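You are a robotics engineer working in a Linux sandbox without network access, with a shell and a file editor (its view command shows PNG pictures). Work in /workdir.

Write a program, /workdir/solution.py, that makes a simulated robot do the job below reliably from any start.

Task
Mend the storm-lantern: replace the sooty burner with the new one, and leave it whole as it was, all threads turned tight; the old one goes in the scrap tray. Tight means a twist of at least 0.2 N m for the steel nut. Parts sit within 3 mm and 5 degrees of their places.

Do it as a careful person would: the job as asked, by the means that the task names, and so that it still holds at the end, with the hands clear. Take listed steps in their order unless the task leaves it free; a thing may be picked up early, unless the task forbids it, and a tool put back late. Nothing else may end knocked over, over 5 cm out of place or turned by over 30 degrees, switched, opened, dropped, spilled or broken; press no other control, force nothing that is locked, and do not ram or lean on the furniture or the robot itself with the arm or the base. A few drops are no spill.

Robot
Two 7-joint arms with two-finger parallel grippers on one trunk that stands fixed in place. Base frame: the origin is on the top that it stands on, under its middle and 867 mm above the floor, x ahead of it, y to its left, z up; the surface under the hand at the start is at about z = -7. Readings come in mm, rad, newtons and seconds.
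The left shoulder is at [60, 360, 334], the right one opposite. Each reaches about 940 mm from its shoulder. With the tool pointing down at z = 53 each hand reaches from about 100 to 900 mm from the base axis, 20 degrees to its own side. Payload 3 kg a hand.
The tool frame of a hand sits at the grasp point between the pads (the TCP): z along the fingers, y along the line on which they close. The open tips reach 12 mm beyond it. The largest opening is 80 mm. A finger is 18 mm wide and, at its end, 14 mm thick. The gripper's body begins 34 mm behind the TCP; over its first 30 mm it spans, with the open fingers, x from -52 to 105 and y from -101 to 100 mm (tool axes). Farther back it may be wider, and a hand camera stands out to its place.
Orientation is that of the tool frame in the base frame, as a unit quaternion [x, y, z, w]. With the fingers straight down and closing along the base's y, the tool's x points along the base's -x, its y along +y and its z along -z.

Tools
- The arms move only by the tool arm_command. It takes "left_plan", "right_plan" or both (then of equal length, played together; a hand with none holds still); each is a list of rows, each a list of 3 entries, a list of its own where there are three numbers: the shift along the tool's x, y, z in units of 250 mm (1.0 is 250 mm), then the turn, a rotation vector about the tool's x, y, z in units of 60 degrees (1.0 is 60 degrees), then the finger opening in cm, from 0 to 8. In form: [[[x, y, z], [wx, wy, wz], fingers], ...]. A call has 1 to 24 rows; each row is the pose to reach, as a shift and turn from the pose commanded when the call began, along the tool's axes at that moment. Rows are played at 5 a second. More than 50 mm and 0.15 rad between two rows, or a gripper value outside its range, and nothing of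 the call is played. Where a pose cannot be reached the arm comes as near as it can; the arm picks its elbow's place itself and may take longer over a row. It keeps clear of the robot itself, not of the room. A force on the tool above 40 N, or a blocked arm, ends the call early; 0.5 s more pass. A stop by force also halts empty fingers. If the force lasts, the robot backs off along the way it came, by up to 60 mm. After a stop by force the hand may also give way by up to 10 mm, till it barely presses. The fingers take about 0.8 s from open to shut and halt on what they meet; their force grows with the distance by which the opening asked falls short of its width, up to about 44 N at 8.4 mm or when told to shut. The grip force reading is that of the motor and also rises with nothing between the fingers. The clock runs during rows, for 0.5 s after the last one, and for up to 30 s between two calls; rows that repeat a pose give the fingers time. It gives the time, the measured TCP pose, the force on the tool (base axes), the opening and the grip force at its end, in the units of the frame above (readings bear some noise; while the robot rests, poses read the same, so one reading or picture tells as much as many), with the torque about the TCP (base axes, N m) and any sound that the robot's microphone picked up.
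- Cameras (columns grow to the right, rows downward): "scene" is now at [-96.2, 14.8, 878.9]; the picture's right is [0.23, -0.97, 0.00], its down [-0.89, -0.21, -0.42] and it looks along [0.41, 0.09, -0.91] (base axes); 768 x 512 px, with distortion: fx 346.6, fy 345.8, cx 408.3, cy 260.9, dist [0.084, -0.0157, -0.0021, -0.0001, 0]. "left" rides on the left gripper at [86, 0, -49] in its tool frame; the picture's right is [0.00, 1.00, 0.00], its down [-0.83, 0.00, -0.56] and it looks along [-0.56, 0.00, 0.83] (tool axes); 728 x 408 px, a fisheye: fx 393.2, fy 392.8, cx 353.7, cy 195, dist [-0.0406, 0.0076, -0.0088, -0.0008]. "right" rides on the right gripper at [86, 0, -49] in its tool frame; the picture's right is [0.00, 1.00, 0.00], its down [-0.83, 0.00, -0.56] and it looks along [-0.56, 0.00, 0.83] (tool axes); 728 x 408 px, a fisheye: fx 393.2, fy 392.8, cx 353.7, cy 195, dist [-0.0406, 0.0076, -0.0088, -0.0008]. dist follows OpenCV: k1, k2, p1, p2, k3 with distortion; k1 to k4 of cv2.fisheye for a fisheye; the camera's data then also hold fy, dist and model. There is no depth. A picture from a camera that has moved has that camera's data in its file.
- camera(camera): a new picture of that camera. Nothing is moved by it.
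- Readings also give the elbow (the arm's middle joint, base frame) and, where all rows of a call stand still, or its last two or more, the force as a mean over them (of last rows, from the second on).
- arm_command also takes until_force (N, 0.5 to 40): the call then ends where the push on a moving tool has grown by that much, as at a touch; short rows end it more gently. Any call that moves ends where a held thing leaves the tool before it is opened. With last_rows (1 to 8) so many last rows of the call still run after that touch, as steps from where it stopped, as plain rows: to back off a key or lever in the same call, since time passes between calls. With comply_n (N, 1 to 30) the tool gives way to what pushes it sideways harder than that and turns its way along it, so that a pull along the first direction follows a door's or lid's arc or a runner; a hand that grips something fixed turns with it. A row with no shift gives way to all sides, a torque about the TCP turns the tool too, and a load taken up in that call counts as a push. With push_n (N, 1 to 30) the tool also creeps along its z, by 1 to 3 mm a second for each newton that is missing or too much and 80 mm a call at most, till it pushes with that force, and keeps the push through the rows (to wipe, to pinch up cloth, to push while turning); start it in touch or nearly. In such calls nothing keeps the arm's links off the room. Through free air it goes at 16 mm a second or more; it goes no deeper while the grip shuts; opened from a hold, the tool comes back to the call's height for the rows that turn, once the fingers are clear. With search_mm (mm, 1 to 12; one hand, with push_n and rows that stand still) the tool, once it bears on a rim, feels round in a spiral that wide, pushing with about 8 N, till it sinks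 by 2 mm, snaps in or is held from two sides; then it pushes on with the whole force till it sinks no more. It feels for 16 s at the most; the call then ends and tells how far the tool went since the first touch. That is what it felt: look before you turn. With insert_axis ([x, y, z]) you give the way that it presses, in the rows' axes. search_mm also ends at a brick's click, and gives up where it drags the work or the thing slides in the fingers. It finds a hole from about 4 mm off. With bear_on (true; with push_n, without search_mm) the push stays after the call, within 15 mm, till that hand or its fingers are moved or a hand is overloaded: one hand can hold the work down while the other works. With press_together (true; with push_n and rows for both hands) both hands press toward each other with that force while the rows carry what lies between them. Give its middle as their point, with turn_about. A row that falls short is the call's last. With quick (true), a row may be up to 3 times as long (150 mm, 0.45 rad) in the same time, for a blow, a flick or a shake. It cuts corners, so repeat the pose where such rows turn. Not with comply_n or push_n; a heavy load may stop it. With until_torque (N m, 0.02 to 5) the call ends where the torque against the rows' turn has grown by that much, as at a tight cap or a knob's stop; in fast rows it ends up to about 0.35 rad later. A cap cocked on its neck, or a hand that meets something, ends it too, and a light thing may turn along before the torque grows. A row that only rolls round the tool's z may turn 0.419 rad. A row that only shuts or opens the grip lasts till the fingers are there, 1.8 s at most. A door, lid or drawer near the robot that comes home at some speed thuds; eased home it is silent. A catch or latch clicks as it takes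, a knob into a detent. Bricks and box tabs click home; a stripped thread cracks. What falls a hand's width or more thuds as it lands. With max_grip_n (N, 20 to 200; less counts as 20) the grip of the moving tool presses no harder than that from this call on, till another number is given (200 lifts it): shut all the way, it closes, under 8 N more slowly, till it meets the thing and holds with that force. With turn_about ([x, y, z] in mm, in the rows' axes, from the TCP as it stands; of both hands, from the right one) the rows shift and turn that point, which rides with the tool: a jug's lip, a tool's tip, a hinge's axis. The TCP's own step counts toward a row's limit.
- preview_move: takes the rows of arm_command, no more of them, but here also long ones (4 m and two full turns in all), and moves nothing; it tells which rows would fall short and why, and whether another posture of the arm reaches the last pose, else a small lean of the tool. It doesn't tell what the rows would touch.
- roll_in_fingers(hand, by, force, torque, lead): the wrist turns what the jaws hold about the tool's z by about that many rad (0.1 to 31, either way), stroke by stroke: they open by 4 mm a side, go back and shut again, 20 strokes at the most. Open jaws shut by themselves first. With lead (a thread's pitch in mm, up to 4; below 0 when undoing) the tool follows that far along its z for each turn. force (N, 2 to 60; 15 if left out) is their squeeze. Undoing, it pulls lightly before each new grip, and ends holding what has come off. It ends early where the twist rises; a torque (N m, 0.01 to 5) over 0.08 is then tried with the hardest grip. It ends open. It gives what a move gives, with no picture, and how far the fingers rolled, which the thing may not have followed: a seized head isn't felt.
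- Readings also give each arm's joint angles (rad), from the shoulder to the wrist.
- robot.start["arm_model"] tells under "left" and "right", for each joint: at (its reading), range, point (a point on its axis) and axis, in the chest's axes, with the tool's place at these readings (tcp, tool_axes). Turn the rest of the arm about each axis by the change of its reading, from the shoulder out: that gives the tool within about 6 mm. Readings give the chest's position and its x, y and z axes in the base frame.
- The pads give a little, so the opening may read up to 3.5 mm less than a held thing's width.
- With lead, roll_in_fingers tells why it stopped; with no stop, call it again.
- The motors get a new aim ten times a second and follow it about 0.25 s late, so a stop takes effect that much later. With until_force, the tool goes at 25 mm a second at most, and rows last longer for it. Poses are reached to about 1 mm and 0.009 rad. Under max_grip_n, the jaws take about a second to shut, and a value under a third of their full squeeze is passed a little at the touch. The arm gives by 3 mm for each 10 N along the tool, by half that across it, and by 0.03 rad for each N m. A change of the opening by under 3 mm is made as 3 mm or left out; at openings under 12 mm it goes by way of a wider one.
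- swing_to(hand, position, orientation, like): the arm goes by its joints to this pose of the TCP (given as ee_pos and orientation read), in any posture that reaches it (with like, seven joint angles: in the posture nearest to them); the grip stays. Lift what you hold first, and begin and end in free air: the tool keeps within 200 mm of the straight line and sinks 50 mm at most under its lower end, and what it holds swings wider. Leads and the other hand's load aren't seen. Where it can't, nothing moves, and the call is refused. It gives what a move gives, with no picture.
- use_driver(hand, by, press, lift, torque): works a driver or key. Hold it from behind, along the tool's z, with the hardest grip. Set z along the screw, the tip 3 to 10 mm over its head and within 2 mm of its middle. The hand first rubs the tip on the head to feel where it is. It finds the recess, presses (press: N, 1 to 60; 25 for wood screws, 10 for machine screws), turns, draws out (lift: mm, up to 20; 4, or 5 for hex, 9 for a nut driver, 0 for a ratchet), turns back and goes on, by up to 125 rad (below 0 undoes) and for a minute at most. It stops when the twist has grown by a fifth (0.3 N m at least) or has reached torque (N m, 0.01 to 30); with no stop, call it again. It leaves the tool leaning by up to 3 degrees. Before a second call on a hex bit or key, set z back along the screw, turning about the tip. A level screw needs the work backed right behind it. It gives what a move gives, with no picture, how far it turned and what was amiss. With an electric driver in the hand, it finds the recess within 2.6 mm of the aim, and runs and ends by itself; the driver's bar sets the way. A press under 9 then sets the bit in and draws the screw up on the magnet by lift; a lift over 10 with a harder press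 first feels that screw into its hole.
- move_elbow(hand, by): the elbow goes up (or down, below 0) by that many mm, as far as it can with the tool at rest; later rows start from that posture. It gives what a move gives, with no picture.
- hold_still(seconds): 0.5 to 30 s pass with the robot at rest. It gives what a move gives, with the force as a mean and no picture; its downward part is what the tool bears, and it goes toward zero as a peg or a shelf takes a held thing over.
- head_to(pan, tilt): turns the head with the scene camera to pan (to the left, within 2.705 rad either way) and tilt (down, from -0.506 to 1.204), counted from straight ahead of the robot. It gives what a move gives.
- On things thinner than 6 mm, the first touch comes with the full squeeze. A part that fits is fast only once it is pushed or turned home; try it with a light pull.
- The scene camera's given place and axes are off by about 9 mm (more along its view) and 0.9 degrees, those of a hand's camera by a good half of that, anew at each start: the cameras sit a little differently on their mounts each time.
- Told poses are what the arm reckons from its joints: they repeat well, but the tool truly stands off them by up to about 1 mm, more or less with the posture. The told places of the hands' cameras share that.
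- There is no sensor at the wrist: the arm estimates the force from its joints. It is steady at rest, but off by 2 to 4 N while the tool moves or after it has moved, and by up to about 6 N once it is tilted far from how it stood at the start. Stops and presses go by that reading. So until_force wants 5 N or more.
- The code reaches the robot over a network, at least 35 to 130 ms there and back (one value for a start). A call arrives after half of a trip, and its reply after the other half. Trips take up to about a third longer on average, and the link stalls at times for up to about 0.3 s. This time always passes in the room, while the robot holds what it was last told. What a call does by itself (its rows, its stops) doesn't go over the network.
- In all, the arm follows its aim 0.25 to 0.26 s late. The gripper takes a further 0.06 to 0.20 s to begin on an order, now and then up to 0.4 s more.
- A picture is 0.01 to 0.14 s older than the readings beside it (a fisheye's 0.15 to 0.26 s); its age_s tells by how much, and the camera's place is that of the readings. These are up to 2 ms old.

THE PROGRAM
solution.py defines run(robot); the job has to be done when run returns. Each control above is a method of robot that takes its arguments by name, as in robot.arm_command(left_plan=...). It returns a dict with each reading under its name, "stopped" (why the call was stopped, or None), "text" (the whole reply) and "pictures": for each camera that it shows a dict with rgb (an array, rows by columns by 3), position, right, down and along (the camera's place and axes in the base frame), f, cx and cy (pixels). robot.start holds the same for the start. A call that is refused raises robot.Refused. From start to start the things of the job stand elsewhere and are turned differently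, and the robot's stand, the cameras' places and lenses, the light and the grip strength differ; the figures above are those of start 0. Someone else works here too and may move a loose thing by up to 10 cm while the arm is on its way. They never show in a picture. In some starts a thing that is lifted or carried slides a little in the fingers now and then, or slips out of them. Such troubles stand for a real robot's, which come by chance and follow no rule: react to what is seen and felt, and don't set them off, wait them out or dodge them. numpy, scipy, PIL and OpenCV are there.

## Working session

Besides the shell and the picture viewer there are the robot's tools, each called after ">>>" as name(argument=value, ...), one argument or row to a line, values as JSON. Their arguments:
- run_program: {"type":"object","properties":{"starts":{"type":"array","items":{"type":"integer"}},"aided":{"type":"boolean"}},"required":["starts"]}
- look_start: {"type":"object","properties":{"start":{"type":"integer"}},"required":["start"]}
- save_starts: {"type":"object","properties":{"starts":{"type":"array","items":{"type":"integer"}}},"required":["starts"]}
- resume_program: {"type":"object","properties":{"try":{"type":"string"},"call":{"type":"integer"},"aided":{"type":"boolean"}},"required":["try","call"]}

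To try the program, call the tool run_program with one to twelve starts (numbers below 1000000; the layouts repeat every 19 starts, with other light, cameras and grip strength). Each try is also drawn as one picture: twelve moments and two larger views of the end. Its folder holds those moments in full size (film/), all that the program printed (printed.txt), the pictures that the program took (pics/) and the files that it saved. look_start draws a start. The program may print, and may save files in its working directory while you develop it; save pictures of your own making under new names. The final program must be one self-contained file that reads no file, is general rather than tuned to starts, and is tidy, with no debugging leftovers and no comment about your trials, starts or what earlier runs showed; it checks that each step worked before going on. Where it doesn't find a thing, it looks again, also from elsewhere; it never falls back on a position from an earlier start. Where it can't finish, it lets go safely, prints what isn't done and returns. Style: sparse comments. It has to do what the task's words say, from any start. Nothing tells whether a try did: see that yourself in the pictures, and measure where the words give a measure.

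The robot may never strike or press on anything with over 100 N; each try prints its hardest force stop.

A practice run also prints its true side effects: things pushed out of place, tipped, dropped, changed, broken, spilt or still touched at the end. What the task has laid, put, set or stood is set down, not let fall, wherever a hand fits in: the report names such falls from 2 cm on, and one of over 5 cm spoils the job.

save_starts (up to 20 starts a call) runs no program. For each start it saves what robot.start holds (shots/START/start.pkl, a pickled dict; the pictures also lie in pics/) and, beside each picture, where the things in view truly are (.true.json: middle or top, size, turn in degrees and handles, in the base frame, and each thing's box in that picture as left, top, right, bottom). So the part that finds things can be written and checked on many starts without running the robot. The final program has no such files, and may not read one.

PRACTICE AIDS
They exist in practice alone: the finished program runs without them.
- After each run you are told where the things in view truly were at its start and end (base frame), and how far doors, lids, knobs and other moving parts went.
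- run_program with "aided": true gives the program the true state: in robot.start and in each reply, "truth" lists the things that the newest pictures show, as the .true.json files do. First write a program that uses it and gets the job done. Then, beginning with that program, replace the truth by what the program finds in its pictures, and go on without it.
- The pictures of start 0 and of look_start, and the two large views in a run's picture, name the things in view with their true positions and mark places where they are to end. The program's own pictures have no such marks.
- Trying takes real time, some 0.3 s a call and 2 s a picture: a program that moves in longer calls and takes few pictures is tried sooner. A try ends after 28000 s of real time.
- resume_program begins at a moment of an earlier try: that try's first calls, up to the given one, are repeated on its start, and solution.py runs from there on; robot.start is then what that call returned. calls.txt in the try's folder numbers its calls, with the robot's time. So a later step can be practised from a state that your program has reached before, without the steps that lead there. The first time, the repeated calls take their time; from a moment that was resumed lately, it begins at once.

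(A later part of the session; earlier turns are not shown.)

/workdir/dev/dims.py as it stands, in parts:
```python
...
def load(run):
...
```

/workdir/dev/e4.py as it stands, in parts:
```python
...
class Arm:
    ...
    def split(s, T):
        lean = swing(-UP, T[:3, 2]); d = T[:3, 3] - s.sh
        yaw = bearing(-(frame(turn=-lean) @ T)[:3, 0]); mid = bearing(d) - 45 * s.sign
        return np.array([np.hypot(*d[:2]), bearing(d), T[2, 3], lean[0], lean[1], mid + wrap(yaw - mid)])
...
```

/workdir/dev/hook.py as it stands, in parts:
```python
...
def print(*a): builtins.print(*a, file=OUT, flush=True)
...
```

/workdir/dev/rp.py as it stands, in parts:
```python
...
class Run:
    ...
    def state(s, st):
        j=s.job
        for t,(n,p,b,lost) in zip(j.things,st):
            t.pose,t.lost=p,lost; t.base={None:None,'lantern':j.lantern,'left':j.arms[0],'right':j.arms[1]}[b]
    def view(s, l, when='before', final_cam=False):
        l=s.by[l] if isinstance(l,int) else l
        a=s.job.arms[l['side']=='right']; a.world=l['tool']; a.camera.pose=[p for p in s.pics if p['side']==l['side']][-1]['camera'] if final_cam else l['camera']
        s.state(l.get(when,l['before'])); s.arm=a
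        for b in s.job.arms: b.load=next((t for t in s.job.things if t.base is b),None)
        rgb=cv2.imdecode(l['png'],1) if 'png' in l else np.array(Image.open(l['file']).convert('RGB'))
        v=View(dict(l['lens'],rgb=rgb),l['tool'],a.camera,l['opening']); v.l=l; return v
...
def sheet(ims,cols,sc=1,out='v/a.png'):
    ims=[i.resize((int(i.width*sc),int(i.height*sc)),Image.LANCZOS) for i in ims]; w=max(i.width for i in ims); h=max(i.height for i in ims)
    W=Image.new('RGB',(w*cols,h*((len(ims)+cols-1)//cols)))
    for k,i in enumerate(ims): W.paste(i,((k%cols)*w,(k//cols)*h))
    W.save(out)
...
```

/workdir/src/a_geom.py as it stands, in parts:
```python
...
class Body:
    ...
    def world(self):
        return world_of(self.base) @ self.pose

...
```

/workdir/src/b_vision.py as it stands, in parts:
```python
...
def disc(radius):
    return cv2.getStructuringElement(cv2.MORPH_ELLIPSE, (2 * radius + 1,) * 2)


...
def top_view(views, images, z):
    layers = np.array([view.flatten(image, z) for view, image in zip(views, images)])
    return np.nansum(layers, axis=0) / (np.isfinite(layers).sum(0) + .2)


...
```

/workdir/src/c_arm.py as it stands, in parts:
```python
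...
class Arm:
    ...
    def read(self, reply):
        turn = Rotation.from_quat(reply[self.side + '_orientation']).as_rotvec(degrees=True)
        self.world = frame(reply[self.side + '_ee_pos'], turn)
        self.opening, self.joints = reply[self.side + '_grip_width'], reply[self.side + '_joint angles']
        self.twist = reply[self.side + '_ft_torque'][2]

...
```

```bash
cd /workdir && cat > dev/t9.py <<'E'
import pickle,glob,sys,numpy as np
for f in sorted(glob.glob('runs/%s*/log.pkl'%sys.argv[1])):
    try: L=pickle.load(open(f,'rb'))
    except Exception: continue
    last={}; tcps=[]
    for l in L:
        if not isinstance(l,dict) or l.get('kind') not in('call','pic'): continue
        if l['kind']=='call' and 'rep' in l and 'side' in l: tcps.append(l['rep'][l['side']+'_ee_pos'])
        tr=l.get('truth') or l.get('rep',{}).get('truth') or []
        for x in tr:
            if x['name']=='steel nut': continue
            c=np.array(x.get('centre',x.get('top')))
            if x['name'] in last:
                p,k=last[x['name']]
                if np.linalg.norm((c-p)[:2])>12:
                    d=np.linalg.norm(np.array(tcps[max(k-1,0):]+[[9e3]*3])-p,axis=1).min()
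                    if d>60: print(f.split('/')[1],l.get('n'),x['name'],p,c,'tcp dist %.0f'%d)
            last[x['name']]=c,len(tcps)
E
python3 dev/t9.py 0
```

```text
007_start1 12 orange half [450. 364.  28.] [389. 320.  28.] tcp dist 15106
007_start1 None orange half [389. 320.  28.] [450. 364.  28.] tcp dist 15165
007_start1 None orange half [450. 364.  28.] [389. 320.  28.] tcp dist 15106
007_start1 11 orange half [389. 320.  28.] [450. 364.  28.] tcp dist 15165
007_start1 24 orange half [450. 364.  28.] [389. 320.  28.] tcp dist 15106
007_start1 24 orange half [389. 320.  28.] [458. 289.  28.] tcp dist 15165
007_start1 2 orange half [458. 289.  28.] [389. 320.  28.] tcp dist 15144
007_start1 2 orange half [389. 320.  28.] [458. 289.  28.] tcp dist 15165
007_start1 None orange half [458. 289.  28.] [389. 320.  28.] tcp dist 15144
007_start1 None orange half [389. 320.  28.] [458. 289.  28.] tcp dist 15165
007_start1 14 orange half [458. 289.  28.] [389. 320.  28.] tcp dist 15144
007_start1 14 orange half [389. 320.  28.] [458. 289.  28.] tcp dist 15165
007_start1 12 orange half [458. 289.  28.] [389. 320.  28.] tcp dist 15144
007_start1 12 orange half [389. 320.  28.] [458. 289.  28.] tcp dist 15165
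007_start1 14 orange half [458. 289.  28.] [389. 320.  28.] tcp dist 15144
007_start1 14 orange half [389. 320.  28.] [458. 289.  28.] tcp dist 15165
007_start1 12 orange half [458. 289.  28.] [389. 320.  28.] tcp dist 15144
007_start1 12 orange half [389. 320.  28.] [458. 289.  28.] tcp dist 15165
007_start1 14 orange half [458. 289.  28.] [389. 320.  28.] tcp dist 15144
007_start1 14 orange half [389. 320.  28.] [458. 289.  28.] tcp dist 15165
007_start1 12 orange half [458. 289.  28.] [389. 320.  28.] tcp dist 15144
007_start1 12 orange half [389. 320.  28.] [458. 289.  28.] tcp dist 15165
007_start1 14 orange half [458. 289.  28.] [389. 320.  28.] tcp dist 15144
007_start1 14 orange half [389. 320.  28.] [458. 289.  28.] tcp dist 15165
007_start1 12 orange half [458. 289.  28.] [389. 320.  28.] tcp dist 15144
007_start1 12 orange half [389. 320.  28.] [458. 289.  28.] tcp dist 15165
007_start1 14 orange half [458. 289.  28.] [389. 320.  28.] tcp dist 15144
007_start1 14 orange half [389. 320.  28.] [458. 289.  28.] tcp dist 15165
007_start1 12 orange half [458. 289.  28.] [389. 320.  28.] tcp dist 15144
007_start1 12 orange half [389. 320.  28.] [458. 289.  28.] tcp dist 15165
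007_start1 14 orange half [458. 289.  28.] [389. 320.  28.] tcp dist 15144
007_start1 14 orange half [389. 320.  28.] [458. 289.  28.] tcp dist 15165
007_start1 12 orange half [458. 289.  28.] [389. 320.  28.] tcp dist 15144
007_start1 12 orange half [389. 320.  28.] [458. 289.  28.] tcp dist 15165
007_start1 14 orange half [458. 289.  28.] [389. 320.  28.] tcp dist 15144
007_start1 14 orange half [389. 320.  28.] [458. 289.  28.] tcp dist 15165
007_start1 12 orange half [458. 289.  28.] [389. 320.  28.] tcp dist 15144
007_start1 12 orange half [389. 320.  28.] [458. 289.  28.] tcp dist 15165
007_start1 14 orange half [458. 289.  28.] [389. 320.  28.] tcp dist 15144
007_start1 14 orange half [389. 320.  28.] [458. 289.  28.] tcp dist 15165
007_start1 12 orange half [458. 289.  28.] [389. 320.  28.] tcp dist 15144
007_start1 12 orange half [389. 320.  28.] [458. 289.  28.] tcp dist 15165
007_start1 14 orange half [458. 289.  28.] [389. 320.  28.] tcp dist 15144
007_start1 14 orange half [389. 320.  28.] [458. 289.  28.] tcp dist 15165
007_start1 12 orange half [458. 289.  28.] [389. 320.  28.] tcp dist 15144
007_start1 12 orange half [389. 320.  28.] [458. 289.  28.] tcp dist 15165
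007_start1 10 orange half [458. 289.  28.] [389. 320.  28.] tcp dist 15144
007_start1 10 orange half [389. 320.  28.] [458. 289.  28.] tcp dist 15165
007_start1 4 orange half [458. 289.  28.] [389. 320.  28.] tcp dist 15144
007_start1 4 orange half [389. 320.  28.] [458. 289.  28.] tcp dist 15165
007_start1 8 orange half [458. 289.  28.] [389. 320.  28.] tcp dist 15144
007_start1 8 orange half [389. 320.  28.] [458. 289.  28.] tcp dist 15165
007_start1 None orange half [458. 289.  28.] [389. 320.  28.] tcp dist 15144
007_start1 None orange half [389. 320.  28.] [458. 289.  28.] tcp dist 15165
007_start1 9 orange half [458. 289.  28.] [389. 320.  28.] tcp dist 15144
007_start1 9 orange half [389. 320.  28.] [458. 289.  28.] tcp dist 15165
007_start1 None orange half [458. 289.  28.] [389. 320.  28.] tcp dist 15144
007_start1 None orange half [389. 320.  28.] [458. 289.  28.] tcp dist 15165
007_start1 10 orange half [458. 289.  28.] [389. 320.  28.] tcp dist 15144
007_start1 None orange half [389. 320.  28.] [458. 289.  28.] tcp dist 15165
007_start1 None orange half [458. 289.  28.] [389. 320.  28.] tcp dist 15144
007_start1 5 orange half [389. 320.  28.] [458. 289.  28.] tcp dist 15165
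007_start1 5 orange half [458. 289.  28.] [389. 320.  28.] tcp dist 15144
007_start1 2 orange half [389. 320.  28.] [458. 289.  28.] tcp dist 15165
007_start1 2 orange half [458. 289.  28.] [389. 320.  28.] tcp dist 15144
007_start1 None orange half [389. 320.  28.] [458. 289.  28.] tcp dist 15165
007_start1 None orange half [458. 289.  28.] [389. 320.  28.] tcp dist 15144
007_start1 2 orange half [389. 320.  28.] [458. 289.  28.] tcp dist 15165
007_start1 2 orange half [458. 289.  28.] [389. 320.  28.] tcp dist 15144
007_start1 None orange half [389. 320.  28.] [458. 289.  28.] tcp dist 15165
007_start1 None orange half [458. 289.  28.] [389. 320.  28.] tcp dist 15144
007_start1 5 orange half [389. 320.  28.] [458. 289.  28.] tcp dist 15165
007_start1 5 orange half [458. 289.  28.] [389. 320.  28.] tcp dist 15144
007_start1 10 pecan [571. -78.   8.] [ 576. -133.    8.] tcp dist 15307
007_start1 None pecan [ 576. -133.    8.] [571. -78.   8.] tcp dist 15337
007_start1 None pecan [571. -78.   8.] [ 576. -133.    8.] tcp dist 15307
007_start1 18 pecan [ 576. -133.    8.] [571. -78.   8.] tcp dist 15337
007_start1 18 pecan [571. -78.   8.] [ 576. -133.    8.] tcp dist 15307
007_start1 16 pecan [ 576. -133.    8.] [571. -78.   8.] tcp dist 15337
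007_start1 16 pecan [571. -78.   8.] [ 576. -133.    8.] tcp dist 15307
007_start1 18 pecan [ 576. -133.    8.] [571. -78.   8.] tcp dist 15337
007_start1 18 pecan [571. -78.   8.] [ 576. -133.    8.] tcp dist 15307
007_start1 16 pecan [ 576. -133.    8.] [571. -78.   8.] tcp dist 15337
007_start1 16 pecan [571. -78.   8.] [ 576. -133.    8.] tcp dist 15307
007_start1 18 pecan [ 576. -133.    8.] [571. -78.   8.] tcp dist 15337
007_start1 18 pecan [571. -78.   8.] [ 576. -133.    8.] tcp dist 15307
007_start1 16 pecan [ 576. -133.    8.] [571. -78.   8.] tcp dist 15337
007_start1 16 pecan [571. -78.   8.] [ 576. -133.    8.] tcp dist 15307
007_start1 18 pecan [ 576. -133.    8.] [571. -78.   8.] tcp dist 15337
007_start1 18 pecan [571. -78.   8.] [ 576. -133.    8.] tcp dist 15307
007_start1 16 pecan [ 576. -133.    8.] [571. -78.   8.] tcp dist 15337
007_start1 16 pecan [571. -78.   8.] [ 576. -133.    8.] tcp dist 15307
007_start1 18 pecan [ 576. -133.    8.] [571. -78.   8.] tcp dist 15337
007_start1 18 pecan [571. -78.   8.] [ 576. -133.    8.] tcp dist 15307
007_start1 16 pecan [ 576. -133.    8.] [571. -78.   8.] tcp dist 15337
007_start1 16 pecan [571. -78.   8.] [ 576. -133.    8.] tcp dist 15307
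007_start1 18 pecan [ 576. -133.    8.] [571. -78.   8.] tcp dist 15337
007_start1 18 pecan [571. -78.   8.] [ 576. -133.    8.] tcp dist 15307
007_start1 16 pecan [ 576. -133.    8.] [571. -78.   8.] tcp dist 15337
007_start1 16 pecan [571. -78.   8.] [ 576. -133.    8.] tcp dist 15307
007_start1 18 pecan [ 576. -133.    8.] [571. -78.   8.] tcp dist 15337
007_start1 18 pecan [571. -78.   8.] [ 576. -133.    8.] tcp dist 15307
007_start1 16 pecan [ 576. -133.    8.] [571. -78.   8.] tcp dist 15337
007_start1 16 pecan [571. -78.   8.] [ 576. -133.    8.] tcp dist 15307
007_start1 6 pecan [ 576. -133.    8.] [571. -78.   8.] tcp dist 15337
007_start1 6 pecan [571. -78.   8.] [ 576. -133.    8.] tcp dist 15307
007_start1 4 pecan [ 576. -133.    8.] [571. -78.   8.] tcp dist 15337
007_start1 4 pecan [571. -78.   8.] [ 576. -133.    8.] tcp dist 15307
007_start1 8 pecan [ 576. -133.    8.] [571. -78.   8.] tcp dist 15337
007_start1 8 pecan [571. -78.   8.] [ 576. -133.    8.] tcp dist 15307
007_start1 None pecan [ 576. -133.    8.] [571. -78.   8.] tcp dist 15337
007_start1 None pecan [571. -78.   8.] [ 576. -133.    8.] tcp dist 15307
007_start1 3 pecan [ 576. -133.    8.] [571. -78.   8.] tcp dist 15337
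007_start1 11 pecan [571. -78.   8.] [ 576. -133.    8.] tcp dist 15307
007_start1 11 pecan [ 576. -133.    8.] [615. -73.   8.] tcp dist 15337
007_start1 11 pecan [615. -73.   8.] [ 621. -128.    8.] tcp dist 15280
007_start1 None pecan [ 621. -128.    8.] [571. -78.   8.] tcp dist 15310
007_start1 None pecan [571. -78.   8.] [ 576. -133.    8.] tcp dist 15307
007_start1 None pecan [ 576. -133.    8.] [615. -73.   8.] tcp dist 15337
007_start1 None pecan [615. -73.   8.] [ 621. -128.    8.] tcp dist 15280
007_start1 5 pecan [ 621. -128.    8.] [571. -78.   8.] tcp dist 15310
007_start1 5 pecan [571. -78.   8.] [ 576. -133.    8.] tcp dist 15307
007_start1 5 pecan [ 576. -133.    8.] [615. -73.   8.] tcp dist 15337
007_start1 5 pecan [615. -73.   8.] [ 621. -128.    8.] tcp dist 15280
007_start1 2 pecan [ 621. -128.    8.] [571. -78.   8.] tcp dist 15310
007_start1 2 pecan [571. -78.   8.] [ 576. -133.    8.] tcp dist 15307
007_start1 2 pecan [ 576. -133.    8.] [615. -73.   8.] tcp dist 15337
007_start1 2 pecan [615. -73.   8.] [ 621. -128.    8.] tcp dist 15280
007_start1 None pecan [ 621. -128.    8.] [571. -78.   8.] tcp dist 15310
007_start1 None pecan [571. -78.   8.] [ 576. -133.    8.] tcp dist 15307
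007_start1 None pecan [ 576. -133.    8.] [615. -73.   8.] tcp dist 15337
007_start1 None pecan [615. -73.   8.] [ 621. -128.    8.] tcp dist 15280
007_start1 2 pecan [ 621. -128.    8.] [571. -78.   8.] tcp dist 15310
007_start1 2 pecan [571. -78.   8.] [ 576. -133.    8.] tcp dist 15307
007_start1 2 pecan [ 576. -133.    8.] [615. -73.   8.] tcp dist 15337
007_start1 2 pecan [615. -73.   8.] [ 621. -128.    8.] tcp dist 15280
007_start1 None pecan [ 621. -128.    8.] [571. -78.   8.] tcp dist 15310
007_start1 None pecan [571. -78.   8.] [ 576. -133.    8.] tcp dist 15307
007_start1 None pecan [ 576. -133.    8.] [615. -73.   8.] tcp dist 15337
007_start1 None pecan [615. -73.   8.] [ 621. -128.    8.] tcp dist 15280
007_start1 5 pecan [ 621. -128.    8.] [571. -78.   8.] tcp dist 15310
007_start1 5 pecan [571. -78.   8.] [ 576. -133.    8.] tcp dist 15307
007_start1 12 pecan [ 576. -133.    8.] [571. -78.   8.] tcp dist 15337
007_start1 7 pecan [571. -78.   8.] [ 576. -133.    8.] tcp dist 15307
007_start1 None pecan [ 576. -133.    8.] [571. -78.   8.] tcp dist 15337
007_start1 None pecan [571. -78.   8.] [ 576. -133.    8.] tcp dist 15307
007_start1 9 pecan [ 576. -133.    8.] [571. -78.   8.] tcp dist 15337
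007_start1 9 pecan [571. -78.   8.] [ 576. -133.    8.] tcp dist 15307
007_start1 None pecan [ 576. -133.    8.] [571. -78.   8.] tcp dist 15337
007_start1 None pecan [571. -78.   8.] [ 576. -133.    8.] tcp dist 15307
007_start1 15 red lantern hood [248. -31. 215.] [ 399. -120.   19.] tcp dist 15341
007_start1 15 pecan [ 576. -133.    8.] [571. -78.   8.] tcp dist 15337
007_start1 15 pecan [571. -78.   8.] [ 576. -133.    8.] tcp dist 15307
007_start1 15 pecan [ 576. -133.    8.] [615. -73.   8.] tcp dist 15337
007_start1 15 pecan [615. -73.   8.] [ 621. -128.    8.] tcp dist 15280
007_start1 None pecan [ 621. -128.    8.] [571. -78.   8.] tcp dist 15310
007_start1 None pecan [571. -78.   8.] [ 576. -133.    8.] tcp dist 15307
007_start1 None pecan [ 576. -133.    8.] [615. -73.   8.] tcp dist 15337
007_start1 None pecan [615. -73.   8.] [ 621. -128.    8.] tcp dist 15280
007_start1 4 pecan [ 621. -128.    8.] [571. -78.   8.] tcp dist 15310
007_start1 4 pecan [571. -78.   8.] [ 576. -133.    8.] tcp dist 15307
007_start1 4 pecan [ 576. -133.    8.] [615. -73.   8.] tcp dist 15337
007_start1 4 pecan [615. -73.   8.] [ 621. -128.    8.] tcp dist 15280
007_start1 None pecan [ 621. -128.    8.] [571. -78.   8.] tcp dist 15310
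007_start1 None pecan [571. -78.   8.] [ 576. -133.    8.] tcp dist 15307
007_start1 None pecan [ 576. -133.    8.] [615. -73.   8.] tcp dist 15337
007_start1 None pecan [615. -73.   8.] [ 621. -128.    8.] tcp dist 15280
007_start1 16 pecan [ 621. -128.    8.] [571. -78.   8.] tcp dist 15310
007_start1 8 pecan [571. -78.   8.] [ 576. -133.    8.] tcp dist 15307
007_start1 8 pecan [ 576. -133.    8.] [615. -73.   8.] tcp dist 15337
007_start1 None pecan [615. -73.   8.] [571. -78.   8.] tcp dist 15280
007_start1 None pecan [571. -78.   8.] [ 576. -133.    8.] tcp dist 15307
007_start1 None pecan [ 576. -133.    8.] [615. -73.   8.] tcp dist 15337
007_start1 4 pecan [615. -73.   8.] [571. -78.   8.] tcp dist 15280
007_start1 4 pecan [571. -78.   8.] [ 576. -133.    8.] tcp dist 15307
007_start1 None pecan [ 576. -133.    8.] [571. -78.   8.] tcp dist 15337
007_start1 None pecan [571. -78.   8.] [ 576. -133.    8.] tcp dist 15307
007_start1 17 glass chimney [248. -31. 257.] [ 409. -260.   52.] tcp dist 15317
007_start1 17 pecan [ 576. -133.    8.] [571. -78.   8.] tcp dist 15337
007_start1 17 pecan [571. -78.   8.] [ 621. -128.    8.] tcp dist 15307
007_start1 None pecan [ 621. -128.    8.] [ 576. -133.    8.] tcp dist 15310
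007_start1 None pecan [ 576. -133.    8.] [571. -78.   8.] tcp dist 15337
007_start1 None pecan [571. -78.   8.] [ 621. -128.    8.] tcp dist 15307
007_start1 3 pecan [ 621. -128.    8.] [ 576. -133.    8.] tcp dist 15310
007_start1 3 pecan [ 576. -133.    8.] [571. -78.   8.] tcp dist 15337
007_start1 3 pecan [571. -78.   8.] [ 621. -128.    8.] tcp dist 15307
007_start1 None pecan [ 621. -128.    8.] [ 576. -133.    8.] tcp dist 15310
007_start1 None pecan [ 576. -133.    8.] [571. -78.   8.] tcp dist 15337
007_start1 None pecan [571. -78.   8.] [ 621. -128.    8.] tcp dist 15307
007_start1 5 pecan [ 621. -128.    8.] [ 576. -133.    8.] tcp dist 15310
007_start1 5 pecan [ 576. -133.    8.] [571. -78.   8.] tcp dist 15337
007_start1 5 pecan [571. -78.   8.] [ 621. -128.    8.] tcp dist 15307
007_start1 None pecan [ 621. -128.    8.] [ 576. -133.    8.] tcp dist 15310
007_start1 None pecan [ 576. -133.    8.] [571. -78.   8.] tcp dist 15337
007_start1 None pecan [571. -78.   8.] [ 621. -128.    8.] tcp dist 15307
007_start1 11 orange half [389. 320.  28.] [450. 364.  28.] tcp dist 15165
007_start1 9 pecan [ 621. -128.    8.] [571. -78.   8.] tcp dist 15310
007_start1 9 pecan [571. -78.   8.] [ 576. -133.    8.] tcp dist 15307
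007_start1 9 pecan [ 576. -133.    8.] [615. -73.   8.] tcp dist 15337
007_start1 None pecan [615. -73.   8.] [571. -78.   8.] tcp dist 15280
007_start1 None pecan [571. -78.   8.] [ 576. -133.    8.] tcp dist 15307
007_start1 None pecan [ 576. -133.    8.] [615. -73.   8.] tcp dist 15337
007_start1 11 pecan [615. -73.   8.] [571. -78.   8.] tcp dist 15280
007_start1 11 pecan [571. -78.   8.] [ 576. -133.    8.] tcp dist 15307
007_start1 11 pecan [ 576. -133.    8.] [615. -73.   8.] tcp dist 15337
< truncated lines 206-25089 >
... [554.  39.   1.] tcp dist 342
016_start36 787 pecan [554.  39.   1.] [607.  -9.   1.] tcp dist 343
016_start36 787 pecan [607.  -9.   1.] [599.  46.   1.] tcp dist 381
016_start36 788 pecan [599.  46.   1.] [563. -16.   1.] tcp dist 382
016_start36 788 pecan [563. -16.   1.] [554.  39.   1.] tcp dist 342
016_start36 788 pecan [554.  39.   1.] [607.  -9.   1.] tcp dist 343
016_start36 788 pecan [607.  -9.   1.] [599.  46.   1.] tcp dist 381
016_start36 789 pecan [599.  46.   1.] [563. -16.   1.] tcp dist 382
016_start36 789 pecan [563. -16.   1.] [554.  39.   1.] tcp dist 343
016_start36 789 pecan [554.  39.   1.] [607.  -9.   1.] tcp dist 343
016_start36 789 pecan [607.  -9.   1.] [599.  46.   1.] tcp dist 381
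016_start36 790 pecan [599.  46.   1.] [563. -16.   1.] tcp dist 382
016_start36 790 pecan [563. -16.   1.] [554.  39.   1.] tcp dist 343
016_start36 790 pecan [554.  39.   1.] [607.  -9.   1.] tcp dist 343
016_start36 790 pecan [607.  -9.   1.] [599.  46.   1.] tcp dist 381
016_start36 791 pecan [599.  46.   1.] [563. -16.   1.] tcp dist 382
016_start36 791 pecan [563. -16.   1.] [554.  39.   1.] tcp dist 343
016_start36 791 pecan [554.  39.   1.] [607.  -9.   1.] tcp dist 343
016_start36 791 pecan [607.  -9.   1.] [599.  46.   1.] tcp dist 381
016_start36 792 pecan [599.  46.   1.] [563. -16.   1.] tcp dist 383
016_start36 792 pecan [563. -16.   1.] [554.  39.   1.] tcp dist 343
016_start36 792 pecan [554.  39.   1.] [607.  -9.   1.] tcp dist 343
016_start36 792 pecan [607.  -9.   1.] [599.  46.   1.] tcp dist 381
016_start36 793 pecan [599.  46.   1.] [563. -16.   1.] tcp dist 383
016_start36 793 pecan [563. -16.   1.] [554.  39.   1.] tcp dist 343
016_start36 793 pecan [554.  39.   1.] [607.  -9.   1.] tcp dist 343
016_start36 793 pecan [607.  -9.   1.] [599.  46.   1.] tcp dist 381
016_start36 794 pecan [599.  46.   1.] [563. -16.   1.] tcp dist 383
016_start36 794 pecan [563. -16.   1.] [554.  39.   1.] tcp dist 343
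016_start36 794 pecan [554.  39.   1.] [607.  -9.   1.] tcp dist 343
016_start36 794 pecan [607.  -9.   1.] [599.  46.   1.] tcp dist 381
016_start36 795 pecan [599.  46.   1.] [563. -16.   1.] tcp dist 383
016_start36 795 pecan [563. -16.   1.] [554.  39.   1.] tcp dist 343
016_start36 795 pecan [554.  39.   1.] [607.  -9.   1.] tcp dist 343
016_start36 795 pecan [607.  -9.   1.] [599.  46.   1.] tcp dist 381
016_start36 796 pecan [599.  46.   1.] [563. -16.   1.] tcp dist 383
016_start36 796 pecan [563. -16.   1.] [554.  39.   1.] tcp dist 343
016_start36 796 pecan [554.  39.   1.] [607.  -9.   1.] tcp dist 343
016_start36 796 pecan [607.  -9.   1.] [599.  46.   1.] tcp dist 381
016_start36 797 pecan [599.  46.   1.] [563. -16.   1.] tcp dist 383
016_start36 797 pecan [563. -16.   1.] [554.  39.   1.] tcp dist 343
016_start36 797 pecan [554.  39.   1.] [607.  -9.   1.] tcp dist 343
016_start36 797 pecan [607.  -9.   1.] [599.  46.   1.] tcp dist 381
016_start36 798 pecan [599.  46.   1.] [563. -16.   1.] tcp dist 383
016_start36 798 pecan [563. -16.   1.] [554.  39.   1.] tcp dist 343
016_start36 798 pecan [554.  39.   1.] [607.  -9.   1.] tcp dist 343
016_start36 798 pecan [607.  -9.   1.] [599.  46.   1.] tcp dist 381
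016_start36 799 pecan [599.  46.   1.] [563. -16.   1.] tcp dist 383
016_start36 799 pecan [563. -16.   1.] [554.  39.   1.] tcp dist 343
016_start36 799 pecan [554.  39.   1.] [607.  -9.   1.] tcp dist 343
016_start36 799 pecan [607.  -9.   1.] [599.  46.   1.] tcp dist 381
016_start36 800 pecan [599.  46.   1.] [563. -16.   1.] tcp dist 383
016_start36 800 pecan [563. -16.   1.] [554.  39.   1.] tcp dist 343
016_start36 800 pecan [554.  39.   1.] [607.  -9.   1.] tcp dist 343
016_start36 800 pecan [607.  -9.   1.] [599.  46.   1.] tcp dist 381
016_start36 801 pecan [599.  46.   1.] [563. -16.   1.] tcp dist 383
016_start36 801 pecan [563. -16.   1.] [554.  39.   1.] tcp dist 343
016_start36 801 pecan [554.  39.   1.] [607.  -9.   1.] tcp dist 343
016_start36 801 pecan [607.  -9.   1.] [599.  46.   1.] tcp dist 382
016_start36 802 pecan [599.  46.   1.] [563. -16.   1.] tcp dist 383
016_start36 802 pecan [563. -16.   1.] [554.  39.   1.] tcp dist 343
016_start36 802 pecan [554.  39.   1.] [607.  -9.   1.] tcp dist 343
016_start36 802 pecan [607.  -9.   1.] [599.  46.   1.] tcp dist 382
016_start36 803 pecan [599.  46.   1.] [563. -16.   1.] tcp dist 383
016_start36 803 pecan [563. -16.   1.] [554.  39.   1.] tcp dist 343
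016_start36 803 pecan [554.  39.   1.] [607.  -9.   1.] tcp dist 343
016_start36 803 pecan [607.  -9.   1.] [599.  46.   1.] tcp dist 382
016_start36 804 pecan [599.  46.   1.] [563. -16.   1.] tcp dist 383
016_start36 804 pecan [563. -16.   1.] [554.  39.   1.] tcp dist 343
016_start36 804 pecan [554.  39.   1.] [607.  -9.   1.] tcp dist 343
016_start36 804 pecan [607.  -9.   1.] [599.  46.   1.] tcp dist 382
016_start36 805 pecan [599.  46.   1.] [563. -16.   1.] tcp dist 383
016_start36 805 pecan [563. -16.   1.] [554.  39.   1.] tcp dist 343
016_start36 805 pecan [554.  39.   1.] [607.  -9.   1.] tcp dist 343
016_start36 805 pecan [607.  -9.   1.] [599.  46.   1.] tcp dist 382
016_start36 806 pecan [599.  46.   1.] [563. -16.   1.] tcp dist 383
016_start36 806 pecan [563. -16.   1.] [554.  39.   1.] tcp dist 343
016_start36 806 pecan [554.  39.   1.] [607.  -9.   1.] tcp dist 343
016_start36 806 pecan [607.  -9.   1.] [599.  46.   1.] tcp dist 381
016_start36 807 pecan [599.  46.   1.] [563. -16.   1.] tcp dist 383
016_start36 807 pecan [563. -16.   1.] [554.  39.   1.] tcp dist 363
016_start36 807 pecan [554.  39.   1.] [607.  -9.   1.] tcp dist 363
016_start36 807 pecan [607.  -9.   1.] [599.  46.   1.] tcp dist 399
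016_start36 808 pecan [599.  46.   1.] [563. -16.   1.] tcp dist 401
016_start36 808 pecan [563. -16.   1.] [554.  39.   1.] tcp dist 363
016_start36 808 pecan [554.  39.   1.] [607.  -9.   1.] tcp dist 363
016_start36 808 pecan [607.  -9.   1.] [599.  46.   1.] tcp dist 399
016_start36 809 pecan [599.  46.   1.] [563. -16.   1.] tcp dist 401
016_start36 809 pecan [563. -16.   1.] [554.  39.   1.] tcp dist 375
016_start36 809 pecan [554.  39.   1.] [607.  -9.   1.] tcp dist 375
016_start36 810 pecan [607.  -9.   1.] [554.  39.   1.] tcp dist 410
016_start36 810 pecan [554.  39.   1.] [563. -16.   1.] tcp dist 397
016_start36 811 pecan [563. -16.   1.] [554.  39.   1.] tcp dist 410
016_start36 811 pecan [554.  39.   1.] [563. -16.   1.] tcp dist 401
016_start36 812 pecan [563. -16.   1.] [554.  39.   1.] tcp dist 415
016_start36 812 pecan [554.  39.   1.] [563. -16.   1.] tcp dist 419
016_start36 815 pecan [563. -16.   1.] [554.  39.   1.] tcp dist 404
016_start36 815 pecan [554.  39.   1.] [563. -16.   1.] tcp dist 389
016_start36 816 pecan [563. -16.   1.] [554.  39.   1.] tcp dist 404
016_start36 816 pecan [554.  39.   1.] [563. -16.   1.] tcp dist 389
016_start36 817 pecan [563. -16.   1.] [554.  39.   1.] tcp dist 400
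016_start36 817 pecan [554.  39.   1.] [563. -16.   1.] tcp dist 385
016_start36 818 pecan [563. -16.   1.] [554.  39.   1.] tcp dist 399
016_start36 818 pecan [554.  39.   1.] [563. -16.   1.] tcp dist 384
016_start36 818 pecan [563. -16.   1.] [599.  46.   1.] tcp dist 399
016_start36 819 pecan [599.  46.   1.] [554.  39.   1.] tcp dist 421
016_start36 819 pecan [554.  39.   1.] [563. -16.   1.] tcp dist 382
016_start36 819 pecan [563. -16.   1.] [599.  46.   1.] tcp dist 397
016_start36 820 pecan [599.  46.   1.] [554.  39.   1.] tcp dist 411
016_start36 820 pecan [554.  39.   1.] [563. -16.   1.] tcp dist 372
016_start36 820 pecan [563. -16.   1.] [599.  46.   1.] tcp dist 387
016_start36 821 pecan [599.  46.   1.] [554.  39.   1.] tcp dist 411
016_start36 821 pecan [554.  39.   1.] [563. -16.   1.] tcp dist 372
016_start36 821 pecan [563. -16.   1.] [599.  46.   1.] tcp dist 387
016_start36 822 pecan [599.  46.   1.] [554.  39.   1.] tcp dist 411
016_start36 822 pecan [554.  39.   1.] [563. -16.   1.] tcp dist 372
016_start36 822 pecan [563. -16.   1.] [599.  46.   1.] tcp dist 387
016_start36 823 pecan [599.  46.   1.] [554.  39.   1.] tcp dist 411
016_start36 823 pecan [554.  39.   1.] [563. -16.   1.] tcp dist 372
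016_start36 823 pecan [563. -16.   1.] [599.  46.   1.] tcp dist 387
016_start36 824 pecan [599.  46.   1.] [554.  39.   1.] tcp dist 411
016_start36 824 pecan [554.  39.   1.] [563. -16.   1.] tcp dist 372
016_start36 824 pecan [563. -16.   1.] [599.  46.   1.] tcp dist 387
016_start36 825 pecan [599.  46.   1.] [554.  39.   1.] tcp dist 411
016_start36 825 pecan [554.  39.   1.] [563. -16.   1.] tcp dist 372
016_start36 825 pecan [563. -16.   1.] [599.  46.   1.] tcp dist 387
016_start36 826 pecan [599.  46.   1.] [554.  39.   1.] tcp dist 411
016_start36 826 pecan [554.  39.   1.] [563. -16.   1.] tcp dist 372
016_start36 826 pecan [563. -16.   1.] [599.  46.   1.] tcp dist 387
016_start36 827 pecan [599.  46.   1.] [554.  39.   1.] tcp dist 411
016_start36 827 pecan [554.  39.   1.] [563. -16.   1.] tcp dist 371
016_start36 827 pecan [563. -16.   1.] [599.  46.   1.] tcp dist 387
016_start36 828 pecan [599.  46.   1.] [554.  39.   1.] tcp dist 411
016_start36 828 pecan [554.  39.   1.] [563. -16.   1.] tcp dist 371
016_start36 828 pecan [563. -16.   1.] [599.  46.   1.] tcp dist 387
016_start36 829 pecan [599.  46.   1.] [554.  39.   1.] tcp dist 411
016_start36 829 pecan [554.  39.   1.] [563. -16.   1.] tcp dist 371
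016_start36 829 pecan [563. -16.   1.] [599.  46.   1.] tcp dist 387
016_start36 830 pecan [599.  46.   1.] [554.  39.   1.] tcp dist 411
016_start36 830 pecan [554.  39.   1.] [563. -16.   1.] tcp dist 371
016_start36 830 pecan [563. -16.   1.] [599.  46.   1.] tcp dist 387
016_start36 831 pecan [599.  46.   1.] [554.  39.   1.] tcp dist 411
016_start36 831 pecan [554.  39.   1.] [563. -16.   1.] tcp dist 371
016_start36 831 pecan [563. -16.   1.] [599.  46.   1.] tcp dist 387
016_start36 832 pecan [599.  46.   1.] [554.  39.   1.] tcp dist 411
016_start36 832 pecan [554.  39.   1.] [563. -16.   1.] tcp dist 371
016_start36 832 pecan [563. -16.   1.] [599.  46.   1.] tcp dist 387
016_start36 833 pecan [599.  46.   1.] [554.  39.   1.] tcp dist 411
016_start36 833 pecan [554.  39.   1.] [563. -16.   1.] tcp dist 371
016_start36 833 pecan [563. -16.   1.] [599.  46.   1.] tcp dist 387
016_start36 834 pecan [599.  46.   1.] [554.  39.   1.] tcp dist 411
016_start36 834 pecan [554.  39.   1.] [563. -16.   1.] tcp dist 371
016_start36 834 pecan [563. -16.   1.] [599.  46.   1.] tcp dist 387
016_start36 835 pecan [599.  46.   1.] [554.  39.   1.] tcp dist 411
016_start36 835 pecan [554.  39.   1.] [563. -16.   1.] tcp dist 371
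016_start36 835 pecan [563. -16.   1.] [599.  46.   1.] tcp dist 387
016_start36 836 pecan [599.  46.   1.] [554.  39.   1.] tcp dist 411
016_start36 836 pecan [554.  39.   1.] [563. -16.   1.] tcp dist 371
016_start36 836 pecan [563. -16.   1.] [599.  46.   1.] tcp dist 387
016_start36 837 pecan [599.  46.   1.] [554.  39.   1.] tcp dist 411
016_start36 837 pecan [554.  39.   1.] [563. -16.   1.] tcp dist 371
016_start36 837 pecan [563. -16.   1.] [599.  46.   1.] tcp dist 387
016_start36 838 pecan [599.  46.   1.] [554.  39.   1.] tcp dist 411
016_start36 838 pecan [554.  39.   1.] [563. -16.   1.] tcp dist 371
016_start36 838 pecan [563. -16.   1.] [599.  46.   1.] tcp dist 387
016_start36 839 pecan [599.  46.   1.] [554.  39.   1.] tcp dist 411
016_start36 839 pecan [554.  39.   1.] [563. -16.   1.] tcp dist 371
016_start36 839 pecan [563. -16.   1.] [599.  46.   1.] tcp dist 387
016_start36 840 pecan [599.  46.   1.] [554.  39.   1.] tcp dist 411
016_start36 840 pecan [554.  39.   1.] [563. -16.   1.] tcp dist 371
016_start36 840 pecan [563. -16.   1.] [599.  46.   1.] tcp dist 387
016_start36 841 pecan [599.  46.   1.] [554.  39.   1.] tcp dist 411
016_start36 841 pecan [554.  39.   1.] [563. -16.   1.] tcp dist 371
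016_start36 841 pecan [563. -16.   1.] [599.  46.   1.] tcp dist 387
016_start36 842 pecan [599.  46.   1.] [554.  39.   1.] tcp dist 411
016_start36 842 pecan [554.  39.   1.] [563. -16.   1.] tcp dist 371
016_start36 842 pecan [563. -16.   1.] [599.  46.   1.] tcp dist 387
016_start36 843 pecan [599.  46.   1.] [554.  39.   1.] tcp dist 411
016_start36 843 pecan [554.  39.   1.] [563. -16.   1.] tcp dist 371
016_start36 843 pecan [563. -16.   1.] [599.  46.   1.] tcp dist 387
016_start36 844 pecan [599.  46.   1.] [554.  39.   1.] tcp dist 411
016_start36 844 pecan [554.  39.   1.] [563. -16.   1.] tcp dist 371
016_start36 844 pecan [563. -16.   1.] [599.  46.   1.] tcp dist 387
016_start36 845 pecan [599.  46.   1.] [554.  39.   1.] tcp dist 411
016_start36 845 pecan [554.  39.   1.] [563. -16.   1.] tcp dist 371
016_start36 845 pecan [563. -16.   1.] [599.  46.   1.] tcp dist 387
016_start36 846 pecan [599.  46.   1.] [554.  39.   1.] tcp dist 411
016_start36 846 pecan [554.  39.   1.] [563. -16.   1.] tcp dist 371
016_start36 846 pecan [563. -16.   1.] [599.  46.   1.] tcp dist 387
016_start36 847 pecan [599.  46.   1.] [554.  39.   1.] tcp dist 411
016_start36 847 pecan [554.  39.   1.] [563. -16.   1.] tcp dist 371
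016_start36 847 pecan [563. -16.   1.] [599.  46.   1.] tcp dist 387
016_start36 848 pecan [599.  46.   1.] [554.  39.   1.] tcp dist 411
016_start36 848 pecan [554.  39.   1.] [563. -16.   1.] tcp dist 371
016_start36 848 pecan [563. -16.   1.] [599.  46.   1.] tcp dist 387
016_start36 849 pecan [599.  46.   1.] [554.  39.   1.] tcp dist 411
016_start36 849 pecan [554.  39.   1.] [563. -16.   1.] tcp dist 371
016_start36 849 pecan [563. -16.   1.] [599.  46.   1.] tcp dist 387
016_start36 850 pecan [599.  46.   1.] [554.  39.   1.] tcp dist 411
016_start36 850 pecan [554.  39.   1.] [563. -16.   1.] tcp dist 371
016_start36 850 pecan [563. -16.   1.] [599.  46.   1.] tcp dist 387
016_start36 851 pecan [599.  46.   1.] [554.  39.   1.] tcp dist 411
016_start36 851 pecan [554.  39.   1.] [563. -16.   1.] tcp dist 371
016_start36 851 pecan [563. -16.   1.] [599.  46.   1.] tcp dist 387
016_start36 852 pecan [599.  46.   1.] [554.  39.   1.] tcp dist 411
016_start36 852 pecan [554.  39.   1.] [563. -16.   1.] tcp dist 371
016_start36 852 pecan [563. -16.   1.] [599.  46.   1.] tcp dist 387
016_start36 853 pecan [599.  46.   1.] [554.  39.   1.] tcp dist 411
016_start36 853 pecan [554.  39.   1.] [563. -16.   1.] tcp dist 371
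016_start36 853 pecan [563. -16.   1.] [599.  46.   1.] tcp dist 387
016_start36 854 pecan [599.  46.   1.] [554.  39.   1.] tcp dist 411
016_start36 854 pecan [554.  39.   1.] [563. -16.   1.] tcp dist 372
016_start36 854 pecan [563. -16.   1.] [599.  46.   1.] tcp dist 387
016_start36 855 pecan [599.  46.   1.] [554.  39.   1.] tcp dist 411
016_start36 855 pecan [554.  39.   1.] [563. -16.   1.] tcp dist 390
016_start36 856 pecan [563. -16.   1.] [554.  39.   1.] tcp dist 405
016_start36 856 pecan [554.  39.   1.] [563. -16.   1.] tcp dist 390
```

```bash
cd /workdir && sed -i "s/if x\['name'\]=='steel nut': continue/if x['name'] not in ('red lantern tank','red lantern hood','glass chimney','new burner','sooty burner','scrap tray'): continue/; s/if d>60:/if 60<d<5000:/" dev/t9.py && python3 dev/t9.py 01 | head -30
```

```text
014_start5 873 new burner [227. -77.  69.] [215. -75.  69.] tcp dist 130
014_start5 925 red lantern tank [171. -43. 100.] [155. -50.  98.] tcp dist 104
014_start5 925 new burner [173. -43.  69.] [155. -50.  70.] tcp dist 132
014_start5 925 glass chimney [169. -43. 111.] [152. -50. 109.] tcp dist 95
016_start25 686 new burner [290. -78.  67.] [295. -89.  72.] tcp dist 132
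016_start26 339 sooty burner [ 348. -151.   14.] [ 361. -147.   14.] tcp dist 221
016_start31 628 red lantern tank [232. -91. 100.] [ 234. -111.  100.] tcp dist 104
016_start31 628 new burner [232. -91.  69.] [ 233. -111.   69.] tcp dist 131
016_start31 628 glass chimney [233. -90. 112.] [ 234. -111.  112.] tcp dist 94
016_start31 628 sooty burner [ 287. -254.   35.] [ 288. -272.   35.] tcp dist 273
016_start31 628 scrap tray [ 289. -255.   19.] [ 290. -272.   19.] tcp dist 284
016_start31 652 red lantern tank [ 234. -111.  100.] [ 223. -117.  100.] tcp dist 104
016_start31 652 new burner [ 234. -111.   69.] [ 223. -118.   69.] tcp dist 131
016_start31 652 glass chimney [ 235. -111.  112.] [ 223. -117.  112.] tcp dist 94
016_start31 665 red lantern tank [ 223. -117.  100.] [ 220. -135.  101.] tcp dist 103
016_start31 665 new burner [ 223. -118.   69.] [ 220. -136.   70.] tcp dist 131
016_start31 665 glass chimney [ 224. -117.  112.] [ 221. -135.  112.] tcp dist 93
016_start31 665 sooty burner [ 288. -272.   35.] [ 285. -288.   35.] tcp dist 269
016_start31 665 scrap tray [ 290. -273.   19.] [ 287. -288.   19.] tcp dist 280
```

```bash
cd /workdir && cat > dev/t10.py <<'E'
exec(open('dev/rp.py').read())
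ims=[]
for name in sys.argv[1:]:
    r=Run(name); V=[r.view(l,final_cam=True) for l in r.pics[:4]]; j=r.job
    r.state(next(l for l in r.pics if 'after' in l)['after']); top=j.lantern.world[2,3]
    hues=[];br=[]
    for v in V:
        tones=v.tones(j.scene); hue=tones@(1,-.3,.09)
        strange = (np.abs(hue) > .06) | (np.abs(tones[..., 1]) > .2) | (tones[..., 2] < -.9)
        strange = cv2.morphologyEx(cv2.morphologyEx(strange.astype(np.uint8), cv2.MORPH_OPEN, disc(1)), cv2.MORPH_CLOSE, disc(8))
        hues.append(np.where(strange,np.nan,-np.clip(hue,-.035,.025))); br.append(np.where(strange,np.nan,tones[...,2]))
    a=top_view(V,hues,top)*4000+110; b=top_view(V,br,top)*400+128
    ims.append(Image.fromarray(np.hstack([a[::-1,::-1],b[::-1,::-1]]).clip(0,255).astype(np.uint8)).convert('RGB'))
sheet(ims,1,2)
E
python3 dev/t10.py 016_start26 016_start28 016_start31 016_start36
```

```text
(no output)
```

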